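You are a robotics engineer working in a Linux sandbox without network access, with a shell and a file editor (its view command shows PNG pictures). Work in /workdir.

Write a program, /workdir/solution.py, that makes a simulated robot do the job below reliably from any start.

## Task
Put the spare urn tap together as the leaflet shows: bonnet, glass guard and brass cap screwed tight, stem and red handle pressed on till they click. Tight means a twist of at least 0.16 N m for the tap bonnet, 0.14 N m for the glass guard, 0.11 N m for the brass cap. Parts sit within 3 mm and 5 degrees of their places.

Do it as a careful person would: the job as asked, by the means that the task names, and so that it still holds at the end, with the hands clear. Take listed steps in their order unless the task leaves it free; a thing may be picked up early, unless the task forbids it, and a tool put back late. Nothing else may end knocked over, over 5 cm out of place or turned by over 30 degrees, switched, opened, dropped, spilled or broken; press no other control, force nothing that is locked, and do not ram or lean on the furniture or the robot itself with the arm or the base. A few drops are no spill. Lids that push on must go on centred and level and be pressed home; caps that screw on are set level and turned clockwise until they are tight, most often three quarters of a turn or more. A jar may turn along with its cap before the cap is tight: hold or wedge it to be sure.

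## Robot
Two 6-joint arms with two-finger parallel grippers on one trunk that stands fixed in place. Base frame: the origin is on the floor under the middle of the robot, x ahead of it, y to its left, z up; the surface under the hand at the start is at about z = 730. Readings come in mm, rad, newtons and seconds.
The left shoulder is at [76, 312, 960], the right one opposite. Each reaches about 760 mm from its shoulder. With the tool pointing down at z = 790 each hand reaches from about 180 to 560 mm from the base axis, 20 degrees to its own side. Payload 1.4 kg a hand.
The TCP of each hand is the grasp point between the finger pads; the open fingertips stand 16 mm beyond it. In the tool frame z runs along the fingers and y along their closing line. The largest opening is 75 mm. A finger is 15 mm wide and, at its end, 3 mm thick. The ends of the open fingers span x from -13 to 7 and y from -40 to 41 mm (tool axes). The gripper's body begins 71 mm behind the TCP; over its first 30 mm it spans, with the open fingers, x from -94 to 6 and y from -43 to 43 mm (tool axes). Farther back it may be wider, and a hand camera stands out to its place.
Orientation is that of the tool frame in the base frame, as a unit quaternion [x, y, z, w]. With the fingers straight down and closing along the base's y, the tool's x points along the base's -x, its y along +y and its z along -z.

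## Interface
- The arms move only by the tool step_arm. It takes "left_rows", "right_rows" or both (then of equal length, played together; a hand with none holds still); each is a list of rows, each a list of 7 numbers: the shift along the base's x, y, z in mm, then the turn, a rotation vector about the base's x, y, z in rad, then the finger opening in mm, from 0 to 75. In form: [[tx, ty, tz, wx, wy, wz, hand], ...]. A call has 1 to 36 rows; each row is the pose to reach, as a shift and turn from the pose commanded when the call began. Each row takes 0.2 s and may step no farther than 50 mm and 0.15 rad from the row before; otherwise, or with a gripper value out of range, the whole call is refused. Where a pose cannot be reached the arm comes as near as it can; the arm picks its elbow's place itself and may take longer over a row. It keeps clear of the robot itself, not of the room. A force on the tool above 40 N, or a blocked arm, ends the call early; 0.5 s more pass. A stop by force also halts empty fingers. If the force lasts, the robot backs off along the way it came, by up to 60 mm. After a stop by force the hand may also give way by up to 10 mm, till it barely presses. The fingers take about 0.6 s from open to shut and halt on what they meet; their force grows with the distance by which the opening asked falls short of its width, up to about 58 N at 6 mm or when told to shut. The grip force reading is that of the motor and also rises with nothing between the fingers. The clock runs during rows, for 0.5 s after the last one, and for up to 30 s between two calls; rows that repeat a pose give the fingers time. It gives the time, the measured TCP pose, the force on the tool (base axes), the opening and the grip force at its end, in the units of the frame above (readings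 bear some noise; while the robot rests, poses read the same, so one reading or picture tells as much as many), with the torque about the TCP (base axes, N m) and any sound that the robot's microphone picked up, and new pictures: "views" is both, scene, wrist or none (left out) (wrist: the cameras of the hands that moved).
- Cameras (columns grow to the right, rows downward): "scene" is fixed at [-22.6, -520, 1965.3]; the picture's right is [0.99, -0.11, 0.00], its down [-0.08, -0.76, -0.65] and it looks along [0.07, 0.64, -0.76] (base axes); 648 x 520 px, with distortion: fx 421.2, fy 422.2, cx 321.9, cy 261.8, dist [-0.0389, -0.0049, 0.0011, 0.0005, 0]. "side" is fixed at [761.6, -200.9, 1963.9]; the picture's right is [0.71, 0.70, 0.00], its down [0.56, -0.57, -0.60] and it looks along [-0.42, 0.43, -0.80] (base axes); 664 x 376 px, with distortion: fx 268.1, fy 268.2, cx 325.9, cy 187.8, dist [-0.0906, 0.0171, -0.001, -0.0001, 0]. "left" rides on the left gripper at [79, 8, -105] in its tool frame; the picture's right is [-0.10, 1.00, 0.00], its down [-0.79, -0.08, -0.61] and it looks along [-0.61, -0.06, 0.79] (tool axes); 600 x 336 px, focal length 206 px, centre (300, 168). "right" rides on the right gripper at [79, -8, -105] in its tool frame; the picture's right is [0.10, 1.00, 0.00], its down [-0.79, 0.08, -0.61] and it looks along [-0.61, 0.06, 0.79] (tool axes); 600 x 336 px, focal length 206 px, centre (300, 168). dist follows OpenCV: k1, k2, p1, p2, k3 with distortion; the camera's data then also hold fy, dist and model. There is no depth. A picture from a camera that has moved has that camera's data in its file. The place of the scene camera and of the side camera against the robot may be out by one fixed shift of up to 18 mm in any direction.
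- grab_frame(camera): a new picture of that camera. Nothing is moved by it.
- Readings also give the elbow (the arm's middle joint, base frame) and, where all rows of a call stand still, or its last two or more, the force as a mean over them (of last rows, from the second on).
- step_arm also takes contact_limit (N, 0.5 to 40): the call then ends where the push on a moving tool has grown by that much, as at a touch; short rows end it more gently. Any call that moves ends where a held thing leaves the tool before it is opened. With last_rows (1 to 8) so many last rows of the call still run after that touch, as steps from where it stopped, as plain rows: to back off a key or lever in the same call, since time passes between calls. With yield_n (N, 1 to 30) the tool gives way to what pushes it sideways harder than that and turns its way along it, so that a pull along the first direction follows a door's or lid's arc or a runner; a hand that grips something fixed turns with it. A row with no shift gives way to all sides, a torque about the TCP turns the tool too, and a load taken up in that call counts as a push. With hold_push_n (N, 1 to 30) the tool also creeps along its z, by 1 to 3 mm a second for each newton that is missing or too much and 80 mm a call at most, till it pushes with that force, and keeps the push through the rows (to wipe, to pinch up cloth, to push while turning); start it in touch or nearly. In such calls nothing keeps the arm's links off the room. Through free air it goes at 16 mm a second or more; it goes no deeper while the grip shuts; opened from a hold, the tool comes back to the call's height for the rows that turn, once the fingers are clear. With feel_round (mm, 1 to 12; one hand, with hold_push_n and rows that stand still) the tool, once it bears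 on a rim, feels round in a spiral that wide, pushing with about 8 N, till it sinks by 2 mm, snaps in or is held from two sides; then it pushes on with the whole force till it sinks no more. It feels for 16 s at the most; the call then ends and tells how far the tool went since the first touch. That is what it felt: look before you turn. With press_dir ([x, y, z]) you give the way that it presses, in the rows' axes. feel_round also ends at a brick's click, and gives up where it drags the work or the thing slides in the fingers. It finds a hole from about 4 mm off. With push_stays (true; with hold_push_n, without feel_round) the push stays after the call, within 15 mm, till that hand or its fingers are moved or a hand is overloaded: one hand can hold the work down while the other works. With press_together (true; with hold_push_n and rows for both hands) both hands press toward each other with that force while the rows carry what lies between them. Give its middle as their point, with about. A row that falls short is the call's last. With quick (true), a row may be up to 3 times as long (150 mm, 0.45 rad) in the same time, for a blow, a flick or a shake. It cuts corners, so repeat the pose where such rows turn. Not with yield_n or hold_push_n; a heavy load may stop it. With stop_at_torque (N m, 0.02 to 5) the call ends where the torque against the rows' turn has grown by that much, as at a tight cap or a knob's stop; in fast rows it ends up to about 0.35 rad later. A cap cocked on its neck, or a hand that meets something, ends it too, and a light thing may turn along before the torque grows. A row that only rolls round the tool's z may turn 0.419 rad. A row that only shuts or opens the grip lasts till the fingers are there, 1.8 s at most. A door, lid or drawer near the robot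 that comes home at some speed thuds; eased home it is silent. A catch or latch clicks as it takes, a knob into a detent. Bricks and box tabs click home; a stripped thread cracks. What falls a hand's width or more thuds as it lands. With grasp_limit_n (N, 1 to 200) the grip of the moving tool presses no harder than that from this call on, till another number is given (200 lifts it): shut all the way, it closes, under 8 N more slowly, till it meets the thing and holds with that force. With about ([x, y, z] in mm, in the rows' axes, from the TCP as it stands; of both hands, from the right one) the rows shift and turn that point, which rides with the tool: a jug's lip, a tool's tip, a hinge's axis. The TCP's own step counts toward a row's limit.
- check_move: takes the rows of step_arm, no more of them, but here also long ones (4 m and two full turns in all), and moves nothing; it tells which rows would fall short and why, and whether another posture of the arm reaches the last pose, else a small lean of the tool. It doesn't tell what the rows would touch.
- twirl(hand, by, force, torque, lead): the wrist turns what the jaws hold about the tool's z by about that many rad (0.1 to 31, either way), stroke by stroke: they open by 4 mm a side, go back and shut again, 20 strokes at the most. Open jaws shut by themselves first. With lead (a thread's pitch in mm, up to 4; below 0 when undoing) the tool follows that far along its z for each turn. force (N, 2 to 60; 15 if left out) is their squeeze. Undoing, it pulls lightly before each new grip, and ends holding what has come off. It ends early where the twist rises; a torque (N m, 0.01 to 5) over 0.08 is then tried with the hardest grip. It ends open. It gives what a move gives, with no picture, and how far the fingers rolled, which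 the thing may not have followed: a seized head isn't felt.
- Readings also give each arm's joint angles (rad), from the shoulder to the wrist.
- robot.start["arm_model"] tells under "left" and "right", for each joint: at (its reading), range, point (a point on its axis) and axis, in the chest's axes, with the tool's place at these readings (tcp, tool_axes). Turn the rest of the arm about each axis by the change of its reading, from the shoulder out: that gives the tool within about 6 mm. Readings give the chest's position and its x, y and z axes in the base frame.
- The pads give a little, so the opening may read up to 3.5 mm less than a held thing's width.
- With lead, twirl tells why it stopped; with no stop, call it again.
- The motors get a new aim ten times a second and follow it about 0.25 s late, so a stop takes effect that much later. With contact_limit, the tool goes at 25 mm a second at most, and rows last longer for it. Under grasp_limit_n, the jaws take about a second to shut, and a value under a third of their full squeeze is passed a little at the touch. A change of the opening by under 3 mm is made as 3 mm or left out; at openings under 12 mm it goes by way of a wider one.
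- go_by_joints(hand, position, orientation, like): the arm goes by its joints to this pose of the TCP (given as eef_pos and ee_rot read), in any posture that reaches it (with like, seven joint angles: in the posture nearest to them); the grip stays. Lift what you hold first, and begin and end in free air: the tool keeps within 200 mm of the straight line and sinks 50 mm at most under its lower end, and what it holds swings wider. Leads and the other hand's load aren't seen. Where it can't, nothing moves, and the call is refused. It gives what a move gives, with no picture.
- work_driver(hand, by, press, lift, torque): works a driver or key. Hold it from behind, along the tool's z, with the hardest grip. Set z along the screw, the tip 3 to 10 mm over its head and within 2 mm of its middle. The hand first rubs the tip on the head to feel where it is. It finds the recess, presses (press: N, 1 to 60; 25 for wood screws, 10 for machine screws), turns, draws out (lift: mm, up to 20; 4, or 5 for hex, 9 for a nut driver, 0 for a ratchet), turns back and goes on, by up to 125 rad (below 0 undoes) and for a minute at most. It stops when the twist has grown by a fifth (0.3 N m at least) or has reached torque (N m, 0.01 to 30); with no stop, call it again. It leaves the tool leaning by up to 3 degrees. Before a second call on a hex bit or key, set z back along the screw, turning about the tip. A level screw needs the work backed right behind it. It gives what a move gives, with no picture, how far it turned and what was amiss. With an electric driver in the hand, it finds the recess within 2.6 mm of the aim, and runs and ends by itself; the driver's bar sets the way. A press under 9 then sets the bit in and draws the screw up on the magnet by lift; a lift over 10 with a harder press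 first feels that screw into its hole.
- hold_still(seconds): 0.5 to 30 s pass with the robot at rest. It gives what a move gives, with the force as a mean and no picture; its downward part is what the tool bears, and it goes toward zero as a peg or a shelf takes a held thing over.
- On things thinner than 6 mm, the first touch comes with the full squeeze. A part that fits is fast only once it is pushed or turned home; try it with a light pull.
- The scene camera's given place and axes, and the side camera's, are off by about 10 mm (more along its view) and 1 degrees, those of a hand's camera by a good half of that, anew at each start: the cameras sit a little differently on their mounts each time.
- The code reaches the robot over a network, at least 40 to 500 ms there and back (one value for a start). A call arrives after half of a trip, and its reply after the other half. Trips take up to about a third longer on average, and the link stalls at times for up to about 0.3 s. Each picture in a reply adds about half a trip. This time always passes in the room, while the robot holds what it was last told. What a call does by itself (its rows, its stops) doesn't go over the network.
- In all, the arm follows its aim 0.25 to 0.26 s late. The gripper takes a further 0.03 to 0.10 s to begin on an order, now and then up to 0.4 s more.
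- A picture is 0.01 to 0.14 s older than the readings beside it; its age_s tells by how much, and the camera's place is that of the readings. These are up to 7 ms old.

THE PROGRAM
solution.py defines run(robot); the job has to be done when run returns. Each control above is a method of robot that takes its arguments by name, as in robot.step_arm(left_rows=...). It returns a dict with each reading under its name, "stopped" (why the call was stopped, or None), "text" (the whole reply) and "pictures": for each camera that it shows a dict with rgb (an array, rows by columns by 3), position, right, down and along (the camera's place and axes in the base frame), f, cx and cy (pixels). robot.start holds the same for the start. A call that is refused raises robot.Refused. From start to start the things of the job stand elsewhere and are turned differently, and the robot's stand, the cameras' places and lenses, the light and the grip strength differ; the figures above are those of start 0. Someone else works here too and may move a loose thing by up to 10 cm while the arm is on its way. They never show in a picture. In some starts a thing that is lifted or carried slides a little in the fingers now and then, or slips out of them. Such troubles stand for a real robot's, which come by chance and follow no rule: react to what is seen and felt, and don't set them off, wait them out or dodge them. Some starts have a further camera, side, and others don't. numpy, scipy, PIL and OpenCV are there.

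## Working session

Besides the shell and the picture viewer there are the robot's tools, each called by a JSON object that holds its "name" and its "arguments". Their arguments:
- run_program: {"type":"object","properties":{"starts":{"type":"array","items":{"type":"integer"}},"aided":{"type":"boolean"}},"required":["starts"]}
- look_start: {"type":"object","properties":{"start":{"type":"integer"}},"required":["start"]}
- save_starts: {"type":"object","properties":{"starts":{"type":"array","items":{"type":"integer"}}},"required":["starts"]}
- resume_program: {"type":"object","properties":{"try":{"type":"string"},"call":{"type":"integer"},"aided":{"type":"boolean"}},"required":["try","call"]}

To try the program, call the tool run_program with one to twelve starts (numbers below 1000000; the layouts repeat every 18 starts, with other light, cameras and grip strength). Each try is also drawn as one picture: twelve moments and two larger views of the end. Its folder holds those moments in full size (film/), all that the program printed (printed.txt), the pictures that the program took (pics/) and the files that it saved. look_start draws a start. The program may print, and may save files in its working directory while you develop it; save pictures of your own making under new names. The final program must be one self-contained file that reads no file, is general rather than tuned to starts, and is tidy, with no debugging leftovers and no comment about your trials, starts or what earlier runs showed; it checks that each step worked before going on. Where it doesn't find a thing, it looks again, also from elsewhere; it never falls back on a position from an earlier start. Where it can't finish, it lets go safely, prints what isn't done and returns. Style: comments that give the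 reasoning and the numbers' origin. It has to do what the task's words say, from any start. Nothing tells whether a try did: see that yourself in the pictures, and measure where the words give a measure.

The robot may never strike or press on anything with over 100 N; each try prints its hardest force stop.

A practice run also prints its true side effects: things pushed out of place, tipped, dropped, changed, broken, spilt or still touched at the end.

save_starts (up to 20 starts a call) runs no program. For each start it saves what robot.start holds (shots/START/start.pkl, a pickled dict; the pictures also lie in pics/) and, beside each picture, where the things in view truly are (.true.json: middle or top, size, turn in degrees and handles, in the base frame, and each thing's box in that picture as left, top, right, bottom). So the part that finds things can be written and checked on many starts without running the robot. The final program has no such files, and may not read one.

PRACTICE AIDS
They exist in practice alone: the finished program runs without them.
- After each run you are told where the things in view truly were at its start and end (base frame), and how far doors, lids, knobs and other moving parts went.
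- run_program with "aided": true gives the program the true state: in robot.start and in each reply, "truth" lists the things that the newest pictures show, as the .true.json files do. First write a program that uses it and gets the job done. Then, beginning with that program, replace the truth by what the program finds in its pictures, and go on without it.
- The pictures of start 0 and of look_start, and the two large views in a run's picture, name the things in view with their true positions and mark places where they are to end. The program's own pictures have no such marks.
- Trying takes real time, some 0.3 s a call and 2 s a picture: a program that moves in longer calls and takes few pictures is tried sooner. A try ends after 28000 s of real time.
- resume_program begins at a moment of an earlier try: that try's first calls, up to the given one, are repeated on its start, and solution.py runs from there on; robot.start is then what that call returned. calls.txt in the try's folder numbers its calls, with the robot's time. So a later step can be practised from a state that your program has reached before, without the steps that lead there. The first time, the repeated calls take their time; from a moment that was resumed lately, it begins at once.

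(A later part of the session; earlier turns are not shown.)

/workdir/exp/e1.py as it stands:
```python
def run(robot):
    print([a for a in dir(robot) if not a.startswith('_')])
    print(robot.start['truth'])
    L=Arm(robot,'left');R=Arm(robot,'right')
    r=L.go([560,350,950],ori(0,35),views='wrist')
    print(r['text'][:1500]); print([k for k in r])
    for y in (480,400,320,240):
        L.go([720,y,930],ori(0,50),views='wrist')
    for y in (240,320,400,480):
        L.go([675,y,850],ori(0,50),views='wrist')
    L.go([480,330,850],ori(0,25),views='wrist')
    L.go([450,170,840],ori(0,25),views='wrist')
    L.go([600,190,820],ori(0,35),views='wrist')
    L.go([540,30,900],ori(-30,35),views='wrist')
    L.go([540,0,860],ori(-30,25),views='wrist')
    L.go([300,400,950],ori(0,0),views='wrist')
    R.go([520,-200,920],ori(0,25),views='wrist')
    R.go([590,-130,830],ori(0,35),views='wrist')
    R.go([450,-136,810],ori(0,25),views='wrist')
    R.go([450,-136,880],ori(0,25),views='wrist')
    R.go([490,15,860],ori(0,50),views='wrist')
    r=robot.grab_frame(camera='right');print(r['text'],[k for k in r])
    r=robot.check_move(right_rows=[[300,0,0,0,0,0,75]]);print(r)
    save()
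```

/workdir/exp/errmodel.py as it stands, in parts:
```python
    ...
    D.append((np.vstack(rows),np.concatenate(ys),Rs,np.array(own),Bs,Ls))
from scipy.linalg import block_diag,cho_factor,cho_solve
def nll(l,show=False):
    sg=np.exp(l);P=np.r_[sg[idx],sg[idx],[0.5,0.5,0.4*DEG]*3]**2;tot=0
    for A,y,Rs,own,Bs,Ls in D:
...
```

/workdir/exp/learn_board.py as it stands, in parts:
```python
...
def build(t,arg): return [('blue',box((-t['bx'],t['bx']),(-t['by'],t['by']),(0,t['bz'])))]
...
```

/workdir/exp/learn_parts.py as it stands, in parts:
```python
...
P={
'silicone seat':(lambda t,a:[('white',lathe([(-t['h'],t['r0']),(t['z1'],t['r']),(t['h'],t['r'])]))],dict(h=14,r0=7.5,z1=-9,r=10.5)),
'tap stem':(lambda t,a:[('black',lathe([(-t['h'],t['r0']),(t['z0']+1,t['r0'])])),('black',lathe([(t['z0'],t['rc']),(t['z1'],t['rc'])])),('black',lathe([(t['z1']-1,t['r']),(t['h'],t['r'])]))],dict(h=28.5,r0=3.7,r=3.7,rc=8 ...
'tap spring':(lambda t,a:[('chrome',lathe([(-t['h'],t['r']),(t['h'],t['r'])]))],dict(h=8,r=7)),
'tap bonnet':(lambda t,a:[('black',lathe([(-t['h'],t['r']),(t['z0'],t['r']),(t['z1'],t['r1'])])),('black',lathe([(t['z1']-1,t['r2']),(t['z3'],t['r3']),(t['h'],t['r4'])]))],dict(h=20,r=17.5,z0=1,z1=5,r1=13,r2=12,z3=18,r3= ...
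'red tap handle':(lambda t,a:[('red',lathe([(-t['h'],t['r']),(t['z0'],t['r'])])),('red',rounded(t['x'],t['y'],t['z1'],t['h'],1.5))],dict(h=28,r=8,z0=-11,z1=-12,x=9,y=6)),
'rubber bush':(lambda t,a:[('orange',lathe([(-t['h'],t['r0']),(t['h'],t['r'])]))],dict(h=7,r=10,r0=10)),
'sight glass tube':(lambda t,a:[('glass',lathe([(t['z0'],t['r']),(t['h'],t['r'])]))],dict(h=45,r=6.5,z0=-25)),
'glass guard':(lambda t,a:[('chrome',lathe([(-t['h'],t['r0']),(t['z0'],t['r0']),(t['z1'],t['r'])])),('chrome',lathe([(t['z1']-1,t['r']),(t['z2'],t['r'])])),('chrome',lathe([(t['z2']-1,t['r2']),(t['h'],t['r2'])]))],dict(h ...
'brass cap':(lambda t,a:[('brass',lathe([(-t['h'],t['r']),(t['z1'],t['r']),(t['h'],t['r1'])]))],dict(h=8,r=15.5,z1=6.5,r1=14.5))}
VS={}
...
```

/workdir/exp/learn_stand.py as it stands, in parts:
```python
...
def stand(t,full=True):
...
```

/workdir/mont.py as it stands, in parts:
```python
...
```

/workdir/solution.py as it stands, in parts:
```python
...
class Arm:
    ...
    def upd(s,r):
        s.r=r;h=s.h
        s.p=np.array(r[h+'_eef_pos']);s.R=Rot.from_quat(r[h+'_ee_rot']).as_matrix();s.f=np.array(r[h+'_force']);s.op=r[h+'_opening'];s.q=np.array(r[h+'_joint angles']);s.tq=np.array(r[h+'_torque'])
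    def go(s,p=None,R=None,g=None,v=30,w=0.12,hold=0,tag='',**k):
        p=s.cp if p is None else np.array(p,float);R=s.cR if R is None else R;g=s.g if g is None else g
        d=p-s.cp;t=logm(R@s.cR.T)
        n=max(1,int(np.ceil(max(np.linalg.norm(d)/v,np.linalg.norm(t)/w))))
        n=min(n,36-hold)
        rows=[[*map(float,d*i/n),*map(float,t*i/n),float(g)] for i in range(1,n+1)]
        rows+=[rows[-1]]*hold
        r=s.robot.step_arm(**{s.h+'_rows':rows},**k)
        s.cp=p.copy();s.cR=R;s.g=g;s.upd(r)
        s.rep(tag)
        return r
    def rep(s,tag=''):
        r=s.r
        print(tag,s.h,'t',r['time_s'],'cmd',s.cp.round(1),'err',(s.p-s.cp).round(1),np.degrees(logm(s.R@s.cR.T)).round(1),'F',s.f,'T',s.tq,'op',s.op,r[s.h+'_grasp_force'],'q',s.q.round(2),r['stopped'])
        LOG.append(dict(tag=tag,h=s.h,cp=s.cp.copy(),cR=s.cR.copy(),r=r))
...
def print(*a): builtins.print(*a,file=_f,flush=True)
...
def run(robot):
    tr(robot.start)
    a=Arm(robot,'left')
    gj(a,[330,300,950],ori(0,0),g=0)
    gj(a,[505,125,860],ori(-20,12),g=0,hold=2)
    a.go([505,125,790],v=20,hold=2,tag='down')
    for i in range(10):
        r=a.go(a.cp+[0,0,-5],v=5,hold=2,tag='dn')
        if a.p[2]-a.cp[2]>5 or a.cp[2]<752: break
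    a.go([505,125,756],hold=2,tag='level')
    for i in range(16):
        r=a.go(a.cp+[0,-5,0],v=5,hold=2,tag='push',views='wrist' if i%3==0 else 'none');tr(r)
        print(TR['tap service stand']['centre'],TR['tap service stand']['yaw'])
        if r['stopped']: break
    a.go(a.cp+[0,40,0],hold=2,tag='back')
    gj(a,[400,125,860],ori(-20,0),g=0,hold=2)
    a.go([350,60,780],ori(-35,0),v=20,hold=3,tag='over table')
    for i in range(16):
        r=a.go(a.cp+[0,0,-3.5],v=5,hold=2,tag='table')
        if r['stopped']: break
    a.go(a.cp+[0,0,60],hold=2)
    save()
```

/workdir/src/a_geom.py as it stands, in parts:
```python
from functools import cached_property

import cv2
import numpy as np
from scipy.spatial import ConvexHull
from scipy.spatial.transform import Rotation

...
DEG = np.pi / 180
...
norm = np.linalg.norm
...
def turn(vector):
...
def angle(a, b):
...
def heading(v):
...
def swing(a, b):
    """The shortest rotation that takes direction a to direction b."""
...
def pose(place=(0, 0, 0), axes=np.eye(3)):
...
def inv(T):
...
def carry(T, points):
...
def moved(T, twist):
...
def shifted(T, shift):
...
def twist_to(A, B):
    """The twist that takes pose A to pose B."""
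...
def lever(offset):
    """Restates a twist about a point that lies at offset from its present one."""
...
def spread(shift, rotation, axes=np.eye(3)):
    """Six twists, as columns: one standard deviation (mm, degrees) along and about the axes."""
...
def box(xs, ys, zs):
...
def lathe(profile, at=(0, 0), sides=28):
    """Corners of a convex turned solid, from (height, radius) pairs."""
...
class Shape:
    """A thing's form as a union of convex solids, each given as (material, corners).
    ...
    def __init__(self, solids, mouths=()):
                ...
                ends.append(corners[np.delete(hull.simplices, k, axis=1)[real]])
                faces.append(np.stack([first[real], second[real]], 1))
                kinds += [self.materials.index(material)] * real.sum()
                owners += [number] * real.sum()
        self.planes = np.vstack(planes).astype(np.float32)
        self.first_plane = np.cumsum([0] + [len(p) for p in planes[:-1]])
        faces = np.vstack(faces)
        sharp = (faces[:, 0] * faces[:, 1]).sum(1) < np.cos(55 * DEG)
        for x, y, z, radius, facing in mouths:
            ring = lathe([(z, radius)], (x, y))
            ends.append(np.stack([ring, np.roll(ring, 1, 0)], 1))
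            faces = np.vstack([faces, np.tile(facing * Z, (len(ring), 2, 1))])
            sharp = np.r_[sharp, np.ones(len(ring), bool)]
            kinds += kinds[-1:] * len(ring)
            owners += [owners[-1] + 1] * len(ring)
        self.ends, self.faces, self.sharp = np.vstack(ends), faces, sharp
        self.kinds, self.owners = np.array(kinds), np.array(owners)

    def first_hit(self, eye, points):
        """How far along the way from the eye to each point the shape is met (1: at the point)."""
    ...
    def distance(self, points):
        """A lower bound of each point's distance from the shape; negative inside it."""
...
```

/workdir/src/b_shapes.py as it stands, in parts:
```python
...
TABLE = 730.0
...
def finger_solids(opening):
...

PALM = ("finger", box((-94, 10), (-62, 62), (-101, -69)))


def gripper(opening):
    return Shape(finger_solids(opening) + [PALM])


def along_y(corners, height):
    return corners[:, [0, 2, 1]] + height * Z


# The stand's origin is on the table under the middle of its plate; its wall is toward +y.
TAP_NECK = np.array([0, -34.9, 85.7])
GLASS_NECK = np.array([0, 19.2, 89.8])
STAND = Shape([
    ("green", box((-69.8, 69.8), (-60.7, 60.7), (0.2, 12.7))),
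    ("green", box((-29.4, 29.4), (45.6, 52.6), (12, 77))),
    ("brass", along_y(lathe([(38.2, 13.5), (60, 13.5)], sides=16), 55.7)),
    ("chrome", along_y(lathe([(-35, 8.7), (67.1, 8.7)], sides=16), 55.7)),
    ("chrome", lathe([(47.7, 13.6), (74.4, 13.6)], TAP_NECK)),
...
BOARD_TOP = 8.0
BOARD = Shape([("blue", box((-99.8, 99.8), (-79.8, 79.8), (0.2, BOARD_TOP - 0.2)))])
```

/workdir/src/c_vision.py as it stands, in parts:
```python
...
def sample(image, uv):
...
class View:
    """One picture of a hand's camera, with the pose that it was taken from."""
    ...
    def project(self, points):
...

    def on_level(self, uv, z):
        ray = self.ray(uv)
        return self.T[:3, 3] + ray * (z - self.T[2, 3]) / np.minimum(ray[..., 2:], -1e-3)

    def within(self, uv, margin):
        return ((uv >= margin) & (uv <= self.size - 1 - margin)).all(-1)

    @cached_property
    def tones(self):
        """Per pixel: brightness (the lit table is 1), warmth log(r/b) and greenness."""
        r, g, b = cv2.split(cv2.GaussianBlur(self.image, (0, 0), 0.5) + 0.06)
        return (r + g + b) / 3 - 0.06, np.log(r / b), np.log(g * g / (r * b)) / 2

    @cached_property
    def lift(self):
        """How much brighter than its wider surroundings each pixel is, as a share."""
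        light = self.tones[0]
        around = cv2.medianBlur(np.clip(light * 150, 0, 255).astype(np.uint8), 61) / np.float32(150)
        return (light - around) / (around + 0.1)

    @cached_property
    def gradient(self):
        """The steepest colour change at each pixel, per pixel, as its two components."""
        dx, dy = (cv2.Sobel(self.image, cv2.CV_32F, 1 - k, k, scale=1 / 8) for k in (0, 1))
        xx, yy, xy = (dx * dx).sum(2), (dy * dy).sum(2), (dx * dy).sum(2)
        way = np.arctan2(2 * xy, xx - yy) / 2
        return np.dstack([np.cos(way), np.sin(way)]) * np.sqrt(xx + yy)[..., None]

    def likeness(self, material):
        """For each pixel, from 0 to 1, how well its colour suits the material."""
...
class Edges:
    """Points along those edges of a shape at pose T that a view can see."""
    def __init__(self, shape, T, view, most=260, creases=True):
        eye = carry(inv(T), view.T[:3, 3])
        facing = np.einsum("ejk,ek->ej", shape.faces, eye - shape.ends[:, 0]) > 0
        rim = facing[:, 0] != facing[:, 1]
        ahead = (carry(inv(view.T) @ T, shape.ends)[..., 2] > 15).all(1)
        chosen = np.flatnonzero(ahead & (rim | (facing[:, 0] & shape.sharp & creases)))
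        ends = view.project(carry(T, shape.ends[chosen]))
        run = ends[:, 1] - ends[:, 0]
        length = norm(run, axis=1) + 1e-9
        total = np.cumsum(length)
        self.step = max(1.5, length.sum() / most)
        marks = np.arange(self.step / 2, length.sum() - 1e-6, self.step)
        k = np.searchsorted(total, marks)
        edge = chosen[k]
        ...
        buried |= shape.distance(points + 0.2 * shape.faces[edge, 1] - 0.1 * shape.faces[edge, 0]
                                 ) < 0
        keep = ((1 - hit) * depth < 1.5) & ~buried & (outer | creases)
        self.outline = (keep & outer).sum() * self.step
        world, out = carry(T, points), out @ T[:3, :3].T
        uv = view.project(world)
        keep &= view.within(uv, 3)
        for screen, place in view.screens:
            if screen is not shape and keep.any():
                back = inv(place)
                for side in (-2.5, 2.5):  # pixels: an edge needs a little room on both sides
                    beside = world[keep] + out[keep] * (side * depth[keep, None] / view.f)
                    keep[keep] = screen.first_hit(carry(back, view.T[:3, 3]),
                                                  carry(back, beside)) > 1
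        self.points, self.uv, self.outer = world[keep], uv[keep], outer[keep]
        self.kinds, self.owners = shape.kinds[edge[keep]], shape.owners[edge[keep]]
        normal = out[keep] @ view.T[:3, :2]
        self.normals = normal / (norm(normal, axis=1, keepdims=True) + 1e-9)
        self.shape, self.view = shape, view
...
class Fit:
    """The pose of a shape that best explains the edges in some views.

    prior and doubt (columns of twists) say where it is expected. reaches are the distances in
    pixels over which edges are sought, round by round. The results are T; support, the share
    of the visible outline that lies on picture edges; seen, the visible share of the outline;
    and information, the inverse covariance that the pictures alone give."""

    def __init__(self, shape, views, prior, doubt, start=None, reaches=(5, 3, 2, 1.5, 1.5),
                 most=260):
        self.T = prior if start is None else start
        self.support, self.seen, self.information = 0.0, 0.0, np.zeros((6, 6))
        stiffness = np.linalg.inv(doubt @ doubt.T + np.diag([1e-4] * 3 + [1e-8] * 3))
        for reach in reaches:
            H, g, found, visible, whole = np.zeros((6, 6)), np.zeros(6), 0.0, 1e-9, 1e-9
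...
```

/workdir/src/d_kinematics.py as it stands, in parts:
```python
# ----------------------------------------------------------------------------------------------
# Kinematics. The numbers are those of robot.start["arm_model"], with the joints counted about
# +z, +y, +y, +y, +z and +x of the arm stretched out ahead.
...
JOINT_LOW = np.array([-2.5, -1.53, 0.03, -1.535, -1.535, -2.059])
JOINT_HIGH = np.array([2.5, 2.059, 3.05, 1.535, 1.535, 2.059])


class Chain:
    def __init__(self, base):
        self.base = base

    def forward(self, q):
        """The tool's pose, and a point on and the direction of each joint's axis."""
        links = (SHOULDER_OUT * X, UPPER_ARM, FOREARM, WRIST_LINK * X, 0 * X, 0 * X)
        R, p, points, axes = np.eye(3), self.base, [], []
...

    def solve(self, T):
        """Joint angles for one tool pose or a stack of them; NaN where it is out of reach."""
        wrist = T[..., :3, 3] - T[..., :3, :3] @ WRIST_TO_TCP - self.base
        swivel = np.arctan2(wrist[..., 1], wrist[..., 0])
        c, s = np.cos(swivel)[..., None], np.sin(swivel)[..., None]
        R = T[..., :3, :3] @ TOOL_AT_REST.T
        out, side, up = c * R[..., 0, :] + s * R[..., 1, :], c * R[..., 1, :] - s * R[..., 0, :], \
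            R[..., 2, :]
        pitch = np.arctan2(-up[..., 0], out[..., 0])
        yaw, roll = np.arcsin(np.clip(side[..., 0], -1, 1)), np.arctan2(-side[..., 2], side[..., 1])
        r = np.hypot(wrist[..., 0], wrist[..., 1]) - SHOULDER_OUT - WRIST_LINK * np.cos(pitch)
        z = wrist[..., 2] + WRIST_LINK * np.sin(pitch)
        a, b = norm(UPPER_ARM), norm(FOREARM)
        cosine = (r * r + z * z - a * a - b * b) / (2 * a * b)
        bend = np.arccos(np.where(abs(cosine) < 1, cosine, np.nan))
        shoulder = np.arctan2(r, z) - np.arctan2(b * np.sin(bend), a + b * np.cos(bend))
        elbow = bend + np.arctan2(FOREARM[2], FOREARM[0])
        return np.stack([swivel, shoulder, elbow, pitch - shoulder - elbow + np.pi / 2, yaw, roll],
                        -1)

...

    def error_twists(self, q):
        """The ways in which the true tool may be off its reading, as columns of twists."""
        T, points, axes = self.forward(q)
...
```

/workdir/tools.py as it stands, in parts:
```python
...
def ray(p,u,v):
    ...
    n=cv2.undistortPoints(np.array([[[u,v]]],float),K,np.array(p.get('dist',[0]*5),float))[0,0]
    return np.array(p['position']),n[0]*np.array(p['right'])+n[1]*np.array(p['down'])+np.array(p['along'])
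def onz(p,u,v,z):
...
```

```bash
cd /workdir; python3 - <<'E'
import re
s=open('src/a_geom.py').read()
s=s.replace("from functools import cached_property\n","from functools import cached_property, lru_cache\nfrom itertools import product\n")
s=s.replace("from scipy.spatial import ConvexHull\n","from scipy.linalg import block_diag\nfrom scipy.spatial import ConvexHull\n")
s+='''
    @cached_property
    def skin(self):
        """Points on the shape's surface, about 4 mm apart."""
        points = []
        for _, corners in self.solids:
            for a, b, c in corners[ConvexHull(corners).simplices]:
                steps = int(max(norm(b - a), norm(c - a), norm(c - b)) / 3) + 2
                u, v = np.mgrid[0:1:steps * 1j, 0:1:steps * 1j].reshape(2, -1, 1)
                points.append((a + u * (b - a) + v * (c - a))[(u + v)[:, 0] < 1.001])
        points = np.vstack(points)
        return points[np.unique((points / 4).round(), axis=0, return_index=True)[1]]
'''
open('src/a_geom.py','w').write(s)
s=open('src/d_kinematics.py').read()
s=s[:s.index("    def error_twists")]+'''    def joint_twists(self, q):
        """The tool's twist for one degree at each joint, and the hand's weight on each joint."""
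        T, points, axes = self.forward(q)
        weight_at = points[4] + 50 * T[:3, 2]
        load = (np.cross(weight_at - points, -Z) * axes).sum(1) / [1, 400, 400, 100, 100, 100]
        return np.c_[np.cross(axes, T[:3, 3] - points), axes].T * DEG, load

    def error_twists(self, T):
        """The ways in which the true tool may be off its reading T, as columns of twists.

        Each column is one standard deviation (mm, degrees) of what the cameras measure on arms
        of this kind."""
        q = self.solve(T, strict=False)
        joints, load = self.joint_twists(q)
        return np.c_[
            joints * [0.1, 0.1, 0.1, 1, 1, 1],  # a joint's zero is off
            (joints - self.usual) * [0.05, 0.3, 0.3, 2.4, 0.7, 0.8],  # ditto, but the TCP is true
            (joints * load)[:, 1:5] * [0.8, 0.4, 0.3, 0.9],  # sag under the hand's weight
            (joints * np.tanh(10 * load))[:, 3:5] * [1.1, 0.3],  # play, taken up by that weight
            joints * np.sin(q) * ECCENTRIC, joints * np.cos(q) * ECCENTRIC,
            spread(1.2, 0.3, T[:3, :3]),  # the gripper's seat on the wrist
            lever(T[:3, 3] - self.base) @ spread([0.5, 0.5, 3], 0.7)]  # the arm's, at the table
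'''
s=s.replace('''JOINT_HIGH = np.array([2.5, 2.059, 3.05, 1.535, 1.535, 2.059])
''','''JOINT_HIGH = np.array([2.5, 2.059, 3.05, 1.535, 1.535, 2.059])
ECCENTRIC = np.array([0.45, 0.45, 0.45, 0.15, 0.15, 0.15])  # degrees, once per turn of a joint


def facing(azimuth, tilt=0.0, roll=0.0):
    """Tool axes: fingers down, raised by tilt toward azimuth, with the camera under them."""
    return turn(azimuth * Z) @ turn(-tilt * Y) @ np.diag([-1.0, 1, -1]) @ turn(roll * Z)
''')
s=s.replace('''        self.base = base
''','''        self.base = base
        # The readings are truest with the tool pointing down ahead of the shoulder.
        self.usual = self.joint_twists(self.solve(pose(base + [400, 0, -130], facing(0))))[0]
        self.usual[3:] = 0
''')
s=s.replace("def solve(self, T):","def solve(self, T, strict=True):")
s=s.replace("bend = np.arccos(np.where(abs(cosine) < 1, cosine, np.nan))","bend = np.arccos(np.where(abs(cosine) < 1, cosine, np.nan if strict else np.sign(cosine)))")
open('src/d_kinematics.py','w').write(s)
s=open('src/c_vision.py').read()
s=s.replace('''        facing = np.einsum("ejk,ek->ej", shape.faces, eye - shape.ends[:, 0]) > 0
        rim = facing[:, 0] != facing[:, 1]''','''        front = np.einsum("ejk,ek->ej", shape.faces, eye - shape.ends[:, 0]) > 0
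        rim = front[:, 0] != front[:, 1]''').replace("(rim | (facing[:, 0] & shape.sharp","(rim | (front[:, 0] & shape.sharp")
s=s.replace('''            if screen is not shape and keep.any():
                back = inv(place)
''','''            if screen is not shape and keep.any() and view.overlap(shape, T, screen, place):
                back = inv(place)
''')
s=s.replace('''    @cached_property
    def tones(self):''','''    def overlap(self, shape, T, other, place):
        """Whether two shapes' bounding balls meet as seen from here."""
        a, b = T[:3, 3] - self.T[:3, 3], place[:3, 3] - self.T[:3, 3]
        sines = np.array([shape.radius / norm(a), other.radius / norm(b)])
        return sines.max() > 0.95 or angle(a, b) < np.arcsin(sines).sum()

    def open_to(self, points, but=None):
        """Whether each point is in the picture and behind none of the screens."""
        eye = self.T[:3, 3]
        clear = self.within(self.project(points), 2) & ((points - eye) @ self.T[:3, 2] > 20)
        for screen, place in self.screens:
            if screen is not but and clear.any():
                back = inv(place)
                clear[clear] = screen.first_hit(carry(back, eye), carry(back, points[clear])) > 1
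        return clear

    @cached_property
    def tones(self):''')
open('src/c_vision.py','w').write(s)
s=open('src/a_geom.py').read()
s=s.replace("for x, y, z, radius, facing in mouths:","for x, y, z, radius, up in mouths:").replace("np.tile(facing * Z","np.tile(up * Z")
open('src/a_geom.py','w').write(s)
s=open('src/b_shapes.py').read()
s=s.replace('''PALM = ("finger", box((-94, 10), (-62, 62), (-101, -69)))


def gripper(opening):
    return Shape(finger_solids(opening) + [PALM])
''','''PALM = ("finger", box((-94, 10), (-62, 62), (-101, -69)))


@lru_cache(maxsize=None)
def gripper(opening):
    """What a hand's own camera sees of it."""
    return Shape(finger_solids(opening) + [PALM])


@lru_cache(maxsize=None)
def bulk(opening):
    """All of a hand that could touch something: fingers, body, wrist motors and camera."""
    return Shape(finger_solids(opening) + [
        ("finger", box((-94, 10), (-45, 45), (-101, -69))),
        ("finger", lathe([(-215, 36), (-101, 36)], (-44, 0), sides=8)),
        ("finger", box((0, 79), (-14, 14), (-125, -95))),
        ("finger", box((57, 101), (-30, 30), (-130, -92)))])
''')
s+='''

def rounded(x, y, low, high, r):
    return np.vstack([box((-x, x), (r - y, y - r), (low + r, high - r)),
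                      box((r - x, x - r), (-y, y), (low + r, high - r)),
                      box((r - x, x - r), (r - y, y - r), (low, high))])


# Each part's origin is at its middle, and its z points up once it is fitted.
PARTS = {
    "seat": Shape([("white", lathe([(-14, 6.5), (-9.6, 10.4), (14, 10.4)]))],
                  [(0, 0, 14, 4.3, 1)]),
    "stem": Shape([("black", lathe([(-28.5, 3.8), (28.5, 3.8)], sides=16)),
                   ("black", lathe([(-12.2, 7.85), (-9, 7.85)]))]),
    "spring": Shape([("chrome", lathe([(-7.7, 6.8), (7.7, 6.8)]))]),
    "bonnet": Shape([("black", lathe([(-20, 17.5), (-0.4, 17.5), (5, 13)])),
                     ("black", lathe([(4, 12.6), (17.5, 11.8), (20, 9.2)]))]),
    "handle": Shape([("red", lathe([(-28, 7.85), (-10.5, 7.85)])),
                     ("red", rounded(8.6, 6.2, -11.5, 28, 1.5))]),
    "bush": Shape([("orange", lathe([(-6.9, 9.6), (6.9, 9.9)]))]),
    "tube": Shape([("glass", lathe([(-45, 6.5), (45, 6.5)]))]),
    "guard": Shape([("chrome", lathe([(-48.5, 15.5), (-34.6, 15.5), (-31, 12.5)])),
                    ("chrome", lathe([(-32, 12.5), (38, 12.5), (48.5, 12)]))]),
    "cap": Shape([("brass", lathe([(-8, 15.6), (6.5, 15.6), (8, 14.5)]))])}
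'''
open('src/b_shapes.py','w').write(s)
E
cat > src/e_world.py <<'E'
# ----------------------------------------------------------------------------------------------
# What is known about the bench. The readings of the arms are off by up to 20 mm and 6 degrees,
# so one Kalman filter estimates those errors together with the poses of all things.
# ----------------------------------------------------------------------------------------------
class World:
    def __init__(self):
        self.mean, self.cov = np.zeros(0), np.zeros((0, 0))
        self.things = []

    def claim(self, count):
        """Room in the state for more unknowns, each with a deviation of 1."""
        first = len(self.mean)
        self.mean = np.r_[self.mean, np.zeros(count)]
        self.cov = block_diag(self.cov, np.eye(count))
        return slice(first, first + count)

    def fade(self, slot, kept, doubt):
        """Keeps only a share of what is known of six unknowns, and adds new doubt to them."""
        self.mean[slot] *= kept
        self.cov[slot] *= kept
        self.cov[:, slot] *= kept
        self.cov[slot, slot] += doubt @ doubt.T

    @staticmethod
    def between(thing, other):
        """How the twist of a thing against another depends on the state."""
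        return thing.slopes - lever(thing.T[:3, 3] - other.T[:3, 3]) @ other.slopes

    def doubt(self, thing, other):
        J = self.between(thing, other)
        values, vectors = np.linalg.eigh(J @ self.cov @ J.T)
        return vectors * np.sqrt(np.maximum(values, 0))

    def fit(self, thing, camera, view, start=None):
        """Fits a thing in a view, seeking as widely as its doubt asks for."""
        doubt = self.doubt(thing, camera)
        corners = (thing.shape.corners @ thing.T[:3, :3].T)[::3]
        wander = max(norm((lever(c) @ doubt)[:3] .T @ view.T[:3, :2]) for c in corners[::5])
        pixels = 2 * wander * view.f / norm(thing.T[:3, 3] - view.T[:3, 3])
        reaches = [r for r in (24, 17, 12, 9, 7, 5, 4) if r < pixels] + [3, 2, 1.5, 1.5]
        return Fit(thing.shape, [view], thing.T, doubt, start, reaches)

    def learn(self, thing, camera, fit):
        """Takes a fit into the state."""
        sight = thing.T[:3, 3] - camera.T[:3, 3]
        far, shape = norm(sight), thing.shape
        # Edges lie some 0.2 px off with light and blur. That tells most on the distance, which
        # comes from the size in the picture (f is 206 px).
        slim = np.ptp(shape.corners[:, 0]) / 2
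        floor = spread([far / 800, far / 800, far * far / 1000 / slim],
                       0.08 + far / 12 / shape.radius, swing(Z, sight))
        damp = np.linalg.inv(np.eye(6) + fit.information @ floor @ floor.T)
        H = damp @ fit.information
        pull = damp @ (fit.pull + fit.information @ twist_to(thing.T, fit.T))
        J = self.between(thing, camera)
        shared = self.cov @ J.T
        gain = shared @ np.linalg.inv(np.eye(6) + H @ J @ shared)
        self.mean += gain @ pull
        self.cov -= gain @ H @ shared.T
        self.cov = (self.cov + self.cov.T) / 2
        for each in self.things:
            each.local = moved(each.local, self.mean[each.slot])
            self.mean[each.slot] = 0


class Thing:
    """Something with an estimated pose T. It rides on its holder, or else stays in the room."""

    def __init__(self, world, name, shape):
        self.world, self.name, self.shape = world, name, shape
        self.slot = world.claim(6)
        self.holder, self.local, self.known = None, np.eye(4), False
        world.things.append(self)

    @property
    def T(self):
        return self.local if self.holder is None else self.holder.T @ self.local

    @property
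    def place(self):
        return self.T[:3, 3]

    @property
    def own_axes(self):
        """Turns a twist in the holder's axes into one in the base's."""
        return np.eye(6) if self.holder is None else np.kron(np.eye(2), self.holder.T[:3, :3])

    @property
    def slopes(self):
        J = np.zeros((6, len(self.world.mean)))
        if self.holder is not None:
            J = lever(self.place - self.holder.place) @ self.holder.slopes
        J[:, self.slot] += self.own_axes
        return J

    def put(self, T, doubt, holder=None):
        """Forgets where it was."""
        self.holder, self.known = holder, True
        self.local = T if holder is None else inv(holder.T) @ T
        self.world.fade(self.slot, 0, self.own_axes.T @ doubt)

    def loosen(self, doubt):
        """It may have moved by so much."""
        self.world.fade(self.slot, 1, self.own_axes.T @ doubt)

    def pass_to(self, holder):
        """From now on it rides on another holder."""
        T = self.T
        J = self.slopes if holder is None else self.world.between(self, holder)
        self.holder = holder
        self.local = T if holder is None else inv(holder.T) @ T
        change = np.eye(len(self.world.mean))
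        change[self.slot] = self.own_axes.T @ J
        self.world.cov = change @ self.world.cov @ change.T
E
cat > src/f_arm.py <<'E'
# ----------------------------------------------------------------------------------------------
# An arm: where its tool truly is, and how to bring it somewhere
# ----------------------------------------------------------------------------------------------
class Trouble(Exception):
    """A step did not work."""


def read_pose(reply, side):
    return pose(reply[side + "_eef_pos"], Rotation.from_quat(reply[side + "_ee_rot"]).as_matrix())


def camera_pose(picture):
    axes = np.array([picture["right"], picture["down"], picture["along"]]).T
    return pose(picture["position"], Rotation.from_matrix(axes).as_matrix())


def line(A, B, step=25, swing_step=0.1):
    """Poses along the straight way from A to B, without A."""
    twist = twist_to(A, B)
    count = int(max(norm(twist[:3]) / step, norm(twist[3:]) / swing_step) + 0.999) or 1
    return [moved(A, twist * k / count) for k in range(1, count + 1)]


class Arm:
    UNEVEN = spread(0.8, 0.15)  # what the error model leaves over, from posture to posture

    def __init__(self, bench, side):
        self.bench, self.world, self.side = bench, bench.world, side
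        start = bench.robot.start
        self.sign = 1 if side == "left" else -1
        first, second = start["arm_model"][side]["point"][:2]
        self.chain = Chain(np.array(start["chest position"]) + [first[0], first[1], second[2]])
        self.aim = self.reading = read_pose(start, side)
        self.model = self.world.claim(self.chain.error_twists(self.reading).shape[1])
        self.rest = self.world.claim(6)
        self.world.fade(self.rest, 0, self.UNEVEN)
        self.ordered = 75.0
        self.note(start)
        self.camera = Thing(self.world, "camera", None)
        mount = self.T @ inv(self.reading) @ camera_pose(start["pictures"][side])
        self.camera.put(mount, spread([3.5, 3.5, 8], 0.35, mount[:3, :3]), self)

    def note(self, reply):
        reading = read_pose(reply, self.side)
        twist = twist_to(self.reading, reading)
        kept = np.exp(-norm(twist[:3]) / 80 - norm(twist[3:]) / (25 * DEG))
        self.world.fade(self.rest, kept, np.sqrt(1 - kept ** 2) * self.UNEVEN)
        self.reading, self.errors = reading, self.chain.error_twists(reading)
        self.opening = reply[self.side + "_opening"]
        self.force = np.array(reply[self.side + "_force"])
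        self.torque = np.array(reply[self.side + "_torque"])

    @property
    def T(self):
        mean = self.world.mean
        return moved(self.reading, self.errors @ mean[self.model] + mean[self.rest])

    @property
    def place(self):
        return self.T[:3, 3]

    @property
    def slopes(self):
        J = np.zeros((6, len(self.world.mean)))
        J[:, self.model], J[:, self.rest] = self.errors, np.eye(6)
        return J

    @property
    def shape(self):
        return gripper(round(2 * self.opening) / 2)

    @property
    def load(self):
        """The parts in this hand."""
        return [part for part in self.bench.parts.values() if part.holder is self]

    def reading_at(self, T):
        """What the arm will read when its tool is truly at T."""
        mean, reading = self.world.mean, T
        for _ in range(3):
            error = self.chain.error_twists(reading) @ mean[self.model] + mean[self.rest]
            reading = moved(T, -error)
        return reading

    def room(self, T):
        return self.chain.room(self.chain.solve(self.reading_at(T)))

    def azimuth(self, point):
        return heading(point - self.chain.base)

    def play(self, aims, opening=None, **options):
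        """Sends poses, in the terms of the readings, as rows. Returns the last reply."""
        self.ordered = self.ordered if opening is None else float(np.clip(opening, 0, 75))
        # 20 rows of 0.14 rad stay under half a turn, beyond which rotation vectors jump.
        while True:
            twists = [twist_to(self.aim, aim) for aim in aims[:36]]
            count = next((k for k, t in enumerate(twists) if norm(t[3:]) > 2), len(twists))
            rows = [[*map(float, twist), self.ordered] for twist in twists[:count]]
            reply = self.bench.call("step_arm", **{self.side + "_rows": rows}, **options)
            self.aim, aims = aims[count - 1], aims[count:]
            if reply["stopped"] or "hold_push_n" in options:
                self.aim = self.reading
            if reply["stopped"] or not aims:
                return reply

    def grip(self, opening, force=200):
        self.play([self.aim], opening, grasp_limit_n=force)

    def sweep(self, A, B):
        """Poses from A to B with all joints turning evenly, without A."""
        first, last = self.chain.solve(np.array([A, B]), strict=False)
        for count in range(1, 200):
            way = [self.chain.forward(q)[0] for q in np.linspace(first, last, count + 1)]
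            steps = np.array([twist_to(*pair) for pair in zip(way, way[1:])])
            if norm(steps[:, :3], axis=1).max() < 40 and norm(steps[:, 3:], axis=1).max() < 0.12:
                return way[1:-1] + [B]

    def slide(self, T, step=20, opening=None, **options):
        """Goes straight to the true pose T."""
        return self.play(line(self.aim, self.reading_at(T), step), opening, **options)

    def settle(self, T, within=0.6):
        """Takes out the 1 to 2 mm that the joints' friction leaves between order and tool."""
        for _ in range(5):
            error = twist_to(self.T, T)
            if norm(error[:3]) < within and norm(error[3:]) < 0.6 * DEG:
                return
            self.play(line(self.aim, moved(self.aim, error)))

    def clearance(self, T, opening, things, load=()):
        """The least gap of the hand at T, and of its load, from the table and from things."""
        gap = np.inf
        for shape, place in [(bulk(round(opening)), T)] + [(p.shape, T @ p.local) for p in load]:
            corners = carry(place, shape.corners)
            gap = min(gap, corners[:, 2].min() - TABLE)
            low, high = corners.min(0) - 30, corners.max(0) + 30
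            for thing in things:
                points = carry(thing.T, thing.shape.skin)
                points = points[((points > low) & (points < high)).all(1)]
                if len(points):
                    gap = min(gap, shape.distance(carry(inv(place), points)).min(),
                              thing.shape.distance(carry(inv(thing.T), corners)).min())
        return gap

    def travel(self, T, opening=None):
        """Goes to the true pose T, rising as high on the way as it takes to touch nothing."""
        things, load = self.bench.obstacles(), self.load
        width = self.opening if opening is None else max(self.opening, opening)
        ends = [self.clearance(end, width, things, load) for end in (self.T, T)]
        best = None
        for rise in (0, 30, 60, 100, 150, 200):
            level = min(self.place[2], T[2, 3]) + rise
            A, B = (shifted(end, max(0, level - end[2, 3]) * Z) for end in (self.T, T))
            if rise and min(self.chain.room(self.chain.solve(np.array([A, B])))) < -0.2:
                continue
            middle = self.sweep(A, B)
            gap = min(self.clearance(P, width, things, load) for P in [A] + middle)
            if best is None or gap > best[0] + 2:
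                best = gap, A, B
            if gap > (18 if rise else min(18, min(ends) - 0.5)):
                break
        _, A, B = best
        A, B, goal = (self.reading_at(P) for P in (A, B, T))
        way = line(self.aim, A, 30) + self.sweep(A, B) + line(B, goal, 30)
        if self.play(way, opening)["stopped"]:
            raise Trouble(f"the {self.side} arm was stopped on its way")
        if norm(self.reading[:3, 3] - self.aim[:3, 3]) > 4:
            self.aim = self.reading
            self.slide(T)
E
cat > src/g_bench.py <<'E'
# ----------------------------------------------------------------------------------------------
# The bench: looking, and finding the stand and the boards
# ----------------------------------------------------------------------------------------------
FLAT = np.array([1, 1, 0]), np.array([0, 0, 1])  # how a thing can shift and turn on the table


def on_table(shift, rotation):
    return spread(shift * FLAT[0] + 0.2, rotation * FLAT[1] + 0.02)


class Bench:
    def __init__(self, robot):
        self.robot, self.world = robot, World()
        self.stand = Thing(self.world, "stand", STAND)
        self.boards = [Thing(self.world, "board", Shape(BOARD.solids)) for _ in range(2)]
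        self.parts = {name: Thing(self.world, name, shape) for name, shape in PARTS.items()}
        self.arms = [Arm(self, side) for side in ("left", "right")]
        self.views = []

    def call(self, control, **arguments):
        reply = getattr(self.robot, control)(**arguments)
        for arm in self.arms:
            arm.note(reply)
        return reply

    def other(self, arm):
        return self.arms[arm is self.arms[0]]

    def obstacles(self, *but):
        return [thing for thing in [self.stand, *self.boards, *self.parts.values()]
                if thing.known and not isinstance(thing.holder, Arm) and thing not in but]

    def snap(self, arm):
        picture = self.robot.grab_frame(camera=arm.side)["pictures"][arm.side]
        view = View(picture, arm.camera.T)
        self.stage(arm, view)
        return view

    def stage(self, arm, view):
        """Brings a view's pose and screens up to date with the estimates."""
        view.T = arm.camera.T
        other = self.other(arm)
        view.screens = [(arm.shape, arm.T), (bulk(round(other.opening)), other.T)] + [
            (thing.shape, thing.T) for thing in [self.stand, *self.parts.values()] if thing.known]

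    def sight(self, arm, view, thing, least=0.4):
        """Learns from a thing's edges in a view, if they are where they can be."""
        eye = inv(view.T)
        if not thing.known or carry(eye, thing.place)[2] < 40 or not view.within(
                view.project(thing.place), -view.f * thing.shape.radius / 300):
            return None
        fit = self.world.fit(thing, arm.camera, view)
        fit.good = fit.support >= least and fit.seen >= 0.15
        if fit.good:
            self.world.learn(thing, arm.camera, fit)
            self.stage(arm, view)
        return fit

    def look(self, arm):
        """A picture, with its pose set right by the stand and the boards in it."""
        view = self.snap(arm)
        fixtures = sorted([self.stand, *self.boards],
                          key=lambda thing: norm(thing.place - arm.place))
        view.fits = {thing: self.sight(arm, view, thing) for thing in fixtures}
        self.views.append(view)
        return view

    def calibrate(self, arm):
        """Finds the camera's seat on the hand from the outline of the fingers."""
        view = self.snap(arm)
        fingers = Thing(self.world, "fingers", Shape(finger_solids(arm.opening)))
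        fingers.put(arm.T, spread(0.1, 0.02), arm)
        doubt = self.world.doubt(fingers, arm.camera)
        fits = []
        for depth in (-10, 0, 10):  # the seat is least sure along the line of sight
            start = shifted(arm.T, view.T[:3, 2] * depth)
            view.screens = [(Shape([PALM]), start)]
            fits.append(Fit(fingers.shape, [view], arm.T, doubt, start,
                            (20, 14, 10, 7, 5, 3.1, 3.1, 3.1)))
        fit = max(fits, key=lambda f: f.support)
        if fit.support > 0.4:
            self.world.learn(fingers, arm.camera, fit)
        return fit

    def viewpoint(self, arm, point, distance, azimuth, tilt, roll=0.0, off=18 * DEG):
        """The tool's pose for seeing a point just beyond the fingertips, which are 33 degrees
        off the tool's z as seen from the camera."""
        R = facing(azimuth, tilt, roll)
        return pose(point - R @ (distance * np.array([-np.sin(off), 0, np.cos(off)])
                                 + arm.camera.local[:3, 3]), R)

    def slabs(self, view, material, size, top, count):
        """The places and turns where a flat box of this colour fits the picture best."""
        cell = 4
        xs, ys = np.arange(250, 780, cell), np.arange(-560, 560, cell)
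        grid = np.stack([*np.meshgrid(xs, ys), np.full((len(ys), len(xs)), TABLE + top)], -1)
        vote = (sample(view.likeness(material), view.project(grid)) - 0.3) * view.open_to(
            grid.reshape(-1, 3), STAND).reshape(grid.shape[:2])
        u, v = np.meshgrid(*[np.arange(-34, 35) * cell] * 2)
        yaws = np.arange(0, 180, 5) * DEG
        scores = np.array([cv2.filter2D(vote, -1, 1.0 * (
            (abs(u * np.cos(a) + v * np.sin(a)) < size[0] / 2)
            & (abs(v * np.cos(a) - u * np.sin(a)) < size[1] / 2)), borderType=cv2.BORDER_CONSTANT)
            for a in yaws]) * cell ** 2 / np.prod(size)
        found = []
        for _ in range(count):
            k, row, column = np.unravel_index(scores.argmax(), scores.shape)
            if scores.max() > 0.12:
                found.append(pose(grid[row, column] - top * Z, turn(yaws[k] * Z)))
            scores[:, norm(grid - grid[row, column], axis=2) < 160] = 0
        return found

    def find_fixture(self, arm, view, thing, guesses):
        """Tries guesses of a fixture's pose, and learns from the one that fits best."""
        best, least = None, 0.45
        for guess in guesses:
            thing.put(guess, on_table(25, 8))
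            fit = Fit(thing.shape, [view], guess,
                      np.c_[on_table(8, 4), self.world.doubt(thing, arm.camera) * [[0], [0], [1],
                                                                                   [1], [1], [0]]],
                      reaches=(12, 9, 7, 5, 4, 3, 2, 1.5, 1.5))
            if fit.support > least and fit.seen > 0.35:
                best, least = fit, fit.support
        thing.known = best is not None
        if thing.known:
            yaw = heading(best.T[:3, 0])
            thing.put(pose([*best.T[:2, 3], TABLE], turn(yaw * Z)), on_table(40, 10))
            self.world.learn(thing, arm.camera, best)
            self.stage(arm, view)
        return thing.known

    def find_stand(self, arm, view):
        guesses = [T @ pose(axes=turn(k * np.pi / 2 * Z))
                   for T in self.slabs(view, "green", (140, 122), 13, 1) for k in range(4)]
        return self.find_fixture(arm, view, self.stand, guesses)

    def find_board(self, arm, view):
        """Finds the board on this arm's side."""
        guesses = [T for T in self.slabs(view, "blue", (200, 160), BOARD_TOP, 2)
                   if T[1, 3] * arm.sign > 0]
        return self.find_fixture(arm, view, self.boards[arm.sign < 0], guesses)
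E
cat > exp/devlib.py <<'E'
# ---- development only: logging and truth
import pickle, builtins, traceback, time
_f=open('out.txt','a')
def say(*a): builtins.print(*a,file=_f,flush=True)
np.set_printoptions(suppress=True,precision=2,linewidth=200)
TRUTH={};CALLS=[];VIEWS=[]
NAMES={'seat':'silicone seat','stem':'tap stem','spring':'tap spring','bonnet':'tap bonnet','handle':'red tap handle','bush':'rubber bush','tube':'sight glass tube','guard':'glass guard','cap':'brass cap','stand':'tap service stand'}
class Spy:
    def __init__(s,robot):
        s.robot=robot;s.start=robot.start;s.Refused=robot.Refused;s.n=0;s.tr(robot.start)
    def tr(s,r):
        for t in r.get('truth',[]) or []: TRUTH[t['name']]=t
    def __getattr__(s,name):
        def f(**k):
            r=getattr(s.robot,name)(**k);s.tr(r);s.n+=1;s.last=r
            CALLS.append((name,k,r))
            if name!='grab_frame':
                h=k.get('hand') or ('left' if 'left_rows' in k else 'right');rows=k.get(h+'_rows')
                opt={a:(np.round(b,2).tolist() if not isinstance(b,str) else b) for a,b in k.items() if not a.endswith('_rows') and a!='hand'}
                extra=[l for l in r['text'].split('\n') if l and not l.startswith(('left_','right_','time_s','chest'))]
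                say(f'  #{s.n} t{r["time_s"]:.0f} {name[:4]} {h[0]}',(len(rows),np.round(rows[-1],1).tolist()) if rows else '',opt or '','p',np.array(r[h+'_eef_pos']),'F',np.array(r[h+'_force']),'T',np.array(r[h+'_torque']),'op',r[h+'_opening'],r[h+'_grasp_force'],r['stopped'] or '',extra or '')
            return r
        return f
def tru(n):
    t=TRUTH.get(NAMES[n]);return t and (t['centre'],t['yaw'],t['tilt'])
def show(T): return f'{T[:3,3].round(1)} z{T[:3,2].round(2)} yaw{heading(T[:3,0])/DEG:.1f}'
def dump(): pickle.dump(CALLS,open('log.pkl','wb'))
def keep(view,name,items=(),c=None,r=60,size=400):
    im=np.clip(255*(np.maximum(view.image,0)/1.35)**0.7,0,255).astype('uint8')[...,::-1].copy()
    if c is None: s=size/600*1.5;M=np.array([[-s,0,599*s],[0,-s,335*s]]);wh=(int(600*s),int(336*s))
    else:
        d=norm(c-view.T[:3,3]);s=size/2/(r*view.f/d);u=view.project(c);M=np.array([[-s,0,size/2+s*u[0]],[0,-s,size/2+s*u[1]]]);wh=(size,size)
    o=cv2.warpAffine(im,M,wh,flags=cv2.INTER_CUBIC)
    for shape,T in items:
        e=Edges(shape,T,view,300)
        for uv,ou in zip(e.uv,e.outer):
            x,y=np.round(M@[uv[0],uv[1],1]).astype(int)
            if 0<=x<o.shape[1] and 0<=y<o.shape[0]: o[y:y+2,x:x+2]=(0,255,0) if ou else (255,0,255)
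    cv2.putText(o,name,(3,14),0,0.5,(0,255,255),1);VIEWS.append(name);cv2.imwrite(f'v{len(VIEWS):03d}_{name}.jpg',o)
def run(robot):
    t0=time.time()
    try: main(Spy(robot))
    except Exception: say(traceback.format_exc());builtins.print(traceback.format_exc()[-600:])
    say('real',time.time()-t0);dump()
E
cat > build.sh <<'E'
#!/bin/bash
# ./build.sh exp/eN.py  -> experiment;   ./build.sh -> final
cd /workdir
if [ -n "$1" ]; then for f in src/[a-y]_*.py exp/devlib.py "$@"; do cat $f; echo; echo; done > solution.py
else for f in src/*.py; do cat $f; echo; echo; done | sed -e :a -e '/^\n*$/{$d;N;ba' -e '}' > solution.py; fi
python3 -m py_compile solution.py
E
chmod +x build.sh
cat > exp/survey0.py <<'E'
def survey(b,pics=False):
    for a in b.arms:
        a.play(a.sweep(a.aim,pose([270,a.sign*380,930],facing(0)))+[pose([270,a.sign*380,930],facing(0))])
        f=b.calibrate(a);say('cal',f.support,a.camera.local[:3,3])
        a.grip(20);f=b.calibrate(a);say('cal',f.support,a.camera.local[:3,3])
    for a in b.arms:
        s=a.sign
        for k,(pt,d,az,t) in enumerate([((540,s*110,TABLE),400,-s*15,15),((540,s*230,TABLE),300,0,10),((540,s*30,TABLE),300,-s*35,15),((540,s*130,TABLE),260,-s*5,45),((540,s*30,TABLE+40),230,-s*50,40)]):
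            T=b.viewpoint(a,np.array(pt),d,az*DEG,t*DEG)
            a.travel(T,75);v=b.look(a)
            if not b.boards[s<0].known: say('board',b.find_board(a,v))
            if not b.stand.known: say('stand',b.find_stand(a,v))
            say(a.side,k,'room',a.room(T).round(2),[(t.name,f and (round(f.support,2),round(f.seen,2))) for t,f in v.fits.items()],show(b.stand.T),tru('stand'),twist_to(a.reading,a.T)*[1,1,1,57,57,57])
            if pics: keep(v,f'{a.side}{k}',[(t.shape,t.T) for t in [b.stand,*b.boards] if t.known])
        a.travel(pose([270,a.sign*380,930],facing(0)))
E
cat > exp/e4.py <<'E'
def main(robot):
    b=Bench(robot);survey(b,True)
E
./build.sh exp/survey0.py exp/e4.py
```

```text
(no output)
```

{"name": "run_program", "arguments": {"starts": [0], "aided": true}}

```text
start 0: the program ran to its end; ended at 55 s after 30 calls; force stops 0; side effects: none; picture: runs/005_start0/film.png
truly, at the start (base frame, mm): tap service stand middle [517.0, 15.0, 776.0], turned 4.0 degrees; silicone seat middle [557.0, 214.0, 752.0], turned 139.0 degrees; tap spring middle [608.0, 313.0, 746.0], turned 50.0 degrees; rubber bush middle [430.0, -136.0, 745.0], turned 41.0 degrees; sight glass tube middle [473.0, -240.0, 783.0], turned -90.0 degrees; tap stem middle [427.0, 319.0, 745.0], turned 25.0 degrees; tap bonnet middle [407.0, 168.0, 754.0], turned 125.0 degrees; red tap handle middle [570.0, 156.0, 741.0], turned -134.0 degrees; glass guard middle [557.0, -122.0, 750.0], turned -45.0 degrees; brass cap middle [516.0, -221.0, 746.0], turned 33.0 degrees
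truly, at the end (base frame, mm): tap service stand middle [517.0, 15.0, 776.0], turned 4.0 degrees; silicone seat middle [557.0, 214.0, 752.0], turned 139.0 degrees; tap spring middle [608.0, 313.0, 746.0], turned 50.0 degrees; rubber bush middle [430.0, -136.0, 745.0], turned 41.0 degrees; sight glass tube middle [473.0, -240.0, 783.0], turned -90.0 degrees; tap stem middle [427.0, 319.0, 745.0], turned 25.0 degrees; tap bonnet middle [407.0, 168.0, 754.0], turned 125.0 degrees; red tap handle middle [570.0, 156.0, 741.0], turned -134.0 degrees; glass guard middle [557.0, -122.0, 750.0], turned -45.0 degrees; brass cap middle [516.0, -221.0, 746.0], turned 33.0 degrees; first tap parts board middle [518.0, 250.0, 740.0], turned -90.0 degrees; second tap parts board middle [518.0, -200.0, 744.0], turned -90.0 degrees
```

```bash
cd /workdir; grep -v '^  #' runs/005_start0/out.txt; python3 mont.py 3 0.8 0 runs/005_start0/v0*.jpg
```

```text
cal 0.8519981309839486 [  70.7     7.22 -103.6 ]
cal 0.8957930272236603 [  70.25    6.98 -103.54]
cal 0.8367459237578998 [  80.4    -9.02 -101.13]
cal 0.8801218840327666 [  79.86   -8.77 -101.27]
board True
stand True
left 0 room 0.32 [('stand', None), ('board', None), ('board', None)] [525.7  13.8 730. ] z[-0.  0.  1.] yaw4.3 ([517.0, 15.0, 776.0], 4.0, 0) [ 3.49 -1.37  3.23  1.11 -3.24 -0.02]
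left 1 room 0.39 [('board', (np.float64(0.82), np.float64(0.63))), ('stand', (np.float64(0.54), np.float64(1.0))), ('board', None)] [526.   13.2 730. ] z[-0.  0.  1.] yaw4.6 ([517.0, 15.0, 776.0], 4.0, 0) [ 3.22  0.7   2.64  2.21 -3.13  0.26]
left 2 room 0.4 [('stand', (np.float64(0.79), np.float64(1.0))), ('board', (np.float64(0.78), np.float64(0.13))), ('board', None)] [523.7  12.9 730. ] z[ 0. -0.  1.] yaw4.1 ([517.0, 15.0, 776.0], 4.0, 0) [ 2.89 -3.07  0.8   1.22 -3.43 -0.16]
left 3 room 0.52 [('board', (np.float64(0.72), np.float64(0.54))), ('stand', (np.float64(0.62), np.float64(0.88))), ('board', None)] [523.6  13.1 730.1] z[-0. -0.  1.] yaw4.1 ([517.0, 15.0, 776.0], 4.0, 0) [ 0.67 -1.08  6.19  1.08 -2.91  0.76]
left 4 room 0.95 [('stand', (np.float64(0.67), np.float64(0.91))), ('board', None), ('board', None)] [523.   14.2 730.1] z[-0. -0.  1.] yaw4.2 ([517.0, 15.0, 776.0], 4.0, 0) [ 2.26 -0.38  2.78  1.32 -3.08  0.77]
board True
right 0 room 0.35 [('stand', (np.float64(0.76), np.float64(1.0))), ('board', (np.float64(0.69), np.float64(1.0))), ('board', None)] [522.   14.2 730.1] z[-0. -0.  1.] yaw4.1 ([517.0, 15.0, 776.0], 4.0, 0) [-1.17 -2.75  0.49 -0.23  0.97  1.68]
right 1 room 0.44 [('board', (np.float64(0.73), np.float64(0.68))), ('stand', (np.float64(0.69), np.float64(1.0))), ('board', (np.float64(0.84), np.float64(0.18)))] [521.7  14.4 730.2] z[-0. -0.  1.] yaw4.1 ([517.0, 15.0, 776.0], 4.0, 0) [-1.04 -1.39  0.93  0.14  1.08  1.48]
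right 2 room 0.38 [('stand', (np.float64(0.81), np.float64(0.97))), ('board', (np.float64(0.63), np.float64(0.24))), ('board', (np.float64(0.72), np.float64(0.75)))] [521.3  14.2 730.2] z[-0. -0.  1.] yaw4.1 ([517.0, 15.0, 776.0], 4.0, 0) [ 0.67 -4.46 -0.45 -0.35  0.97  1.73]
right 3 room 0.52 [('board', (np.float64(0.66), np.float64(0.68))), ('stand', (np.float64(0.52), np.float64(0.97))), ('board', (np.float64(0.75), np.float64(0.44)))] [521.8  14.3 730.3] z[-0. -0.  1.] yaw4.2 ([517.0, 15.0, 776.0], 4.0, 0) [-0.14 -3.32 -5.   -1.67  1.39  1.93]
right 4 room 1.01 [('stand', (np.float64(0.68), np.float64(1.0))), ('board', None), ('board', (np.float64(0.66), np.float64(0.7)))] [521.2  13.8 730.3] z[-0. -0.  1.] yaw4.2 ([517.0, 15.0, 776.0], 4.0, 0) [ 1.41 -5.07 -4.24 -0.91  0.47  1.71]
real 31.43795943260193
```

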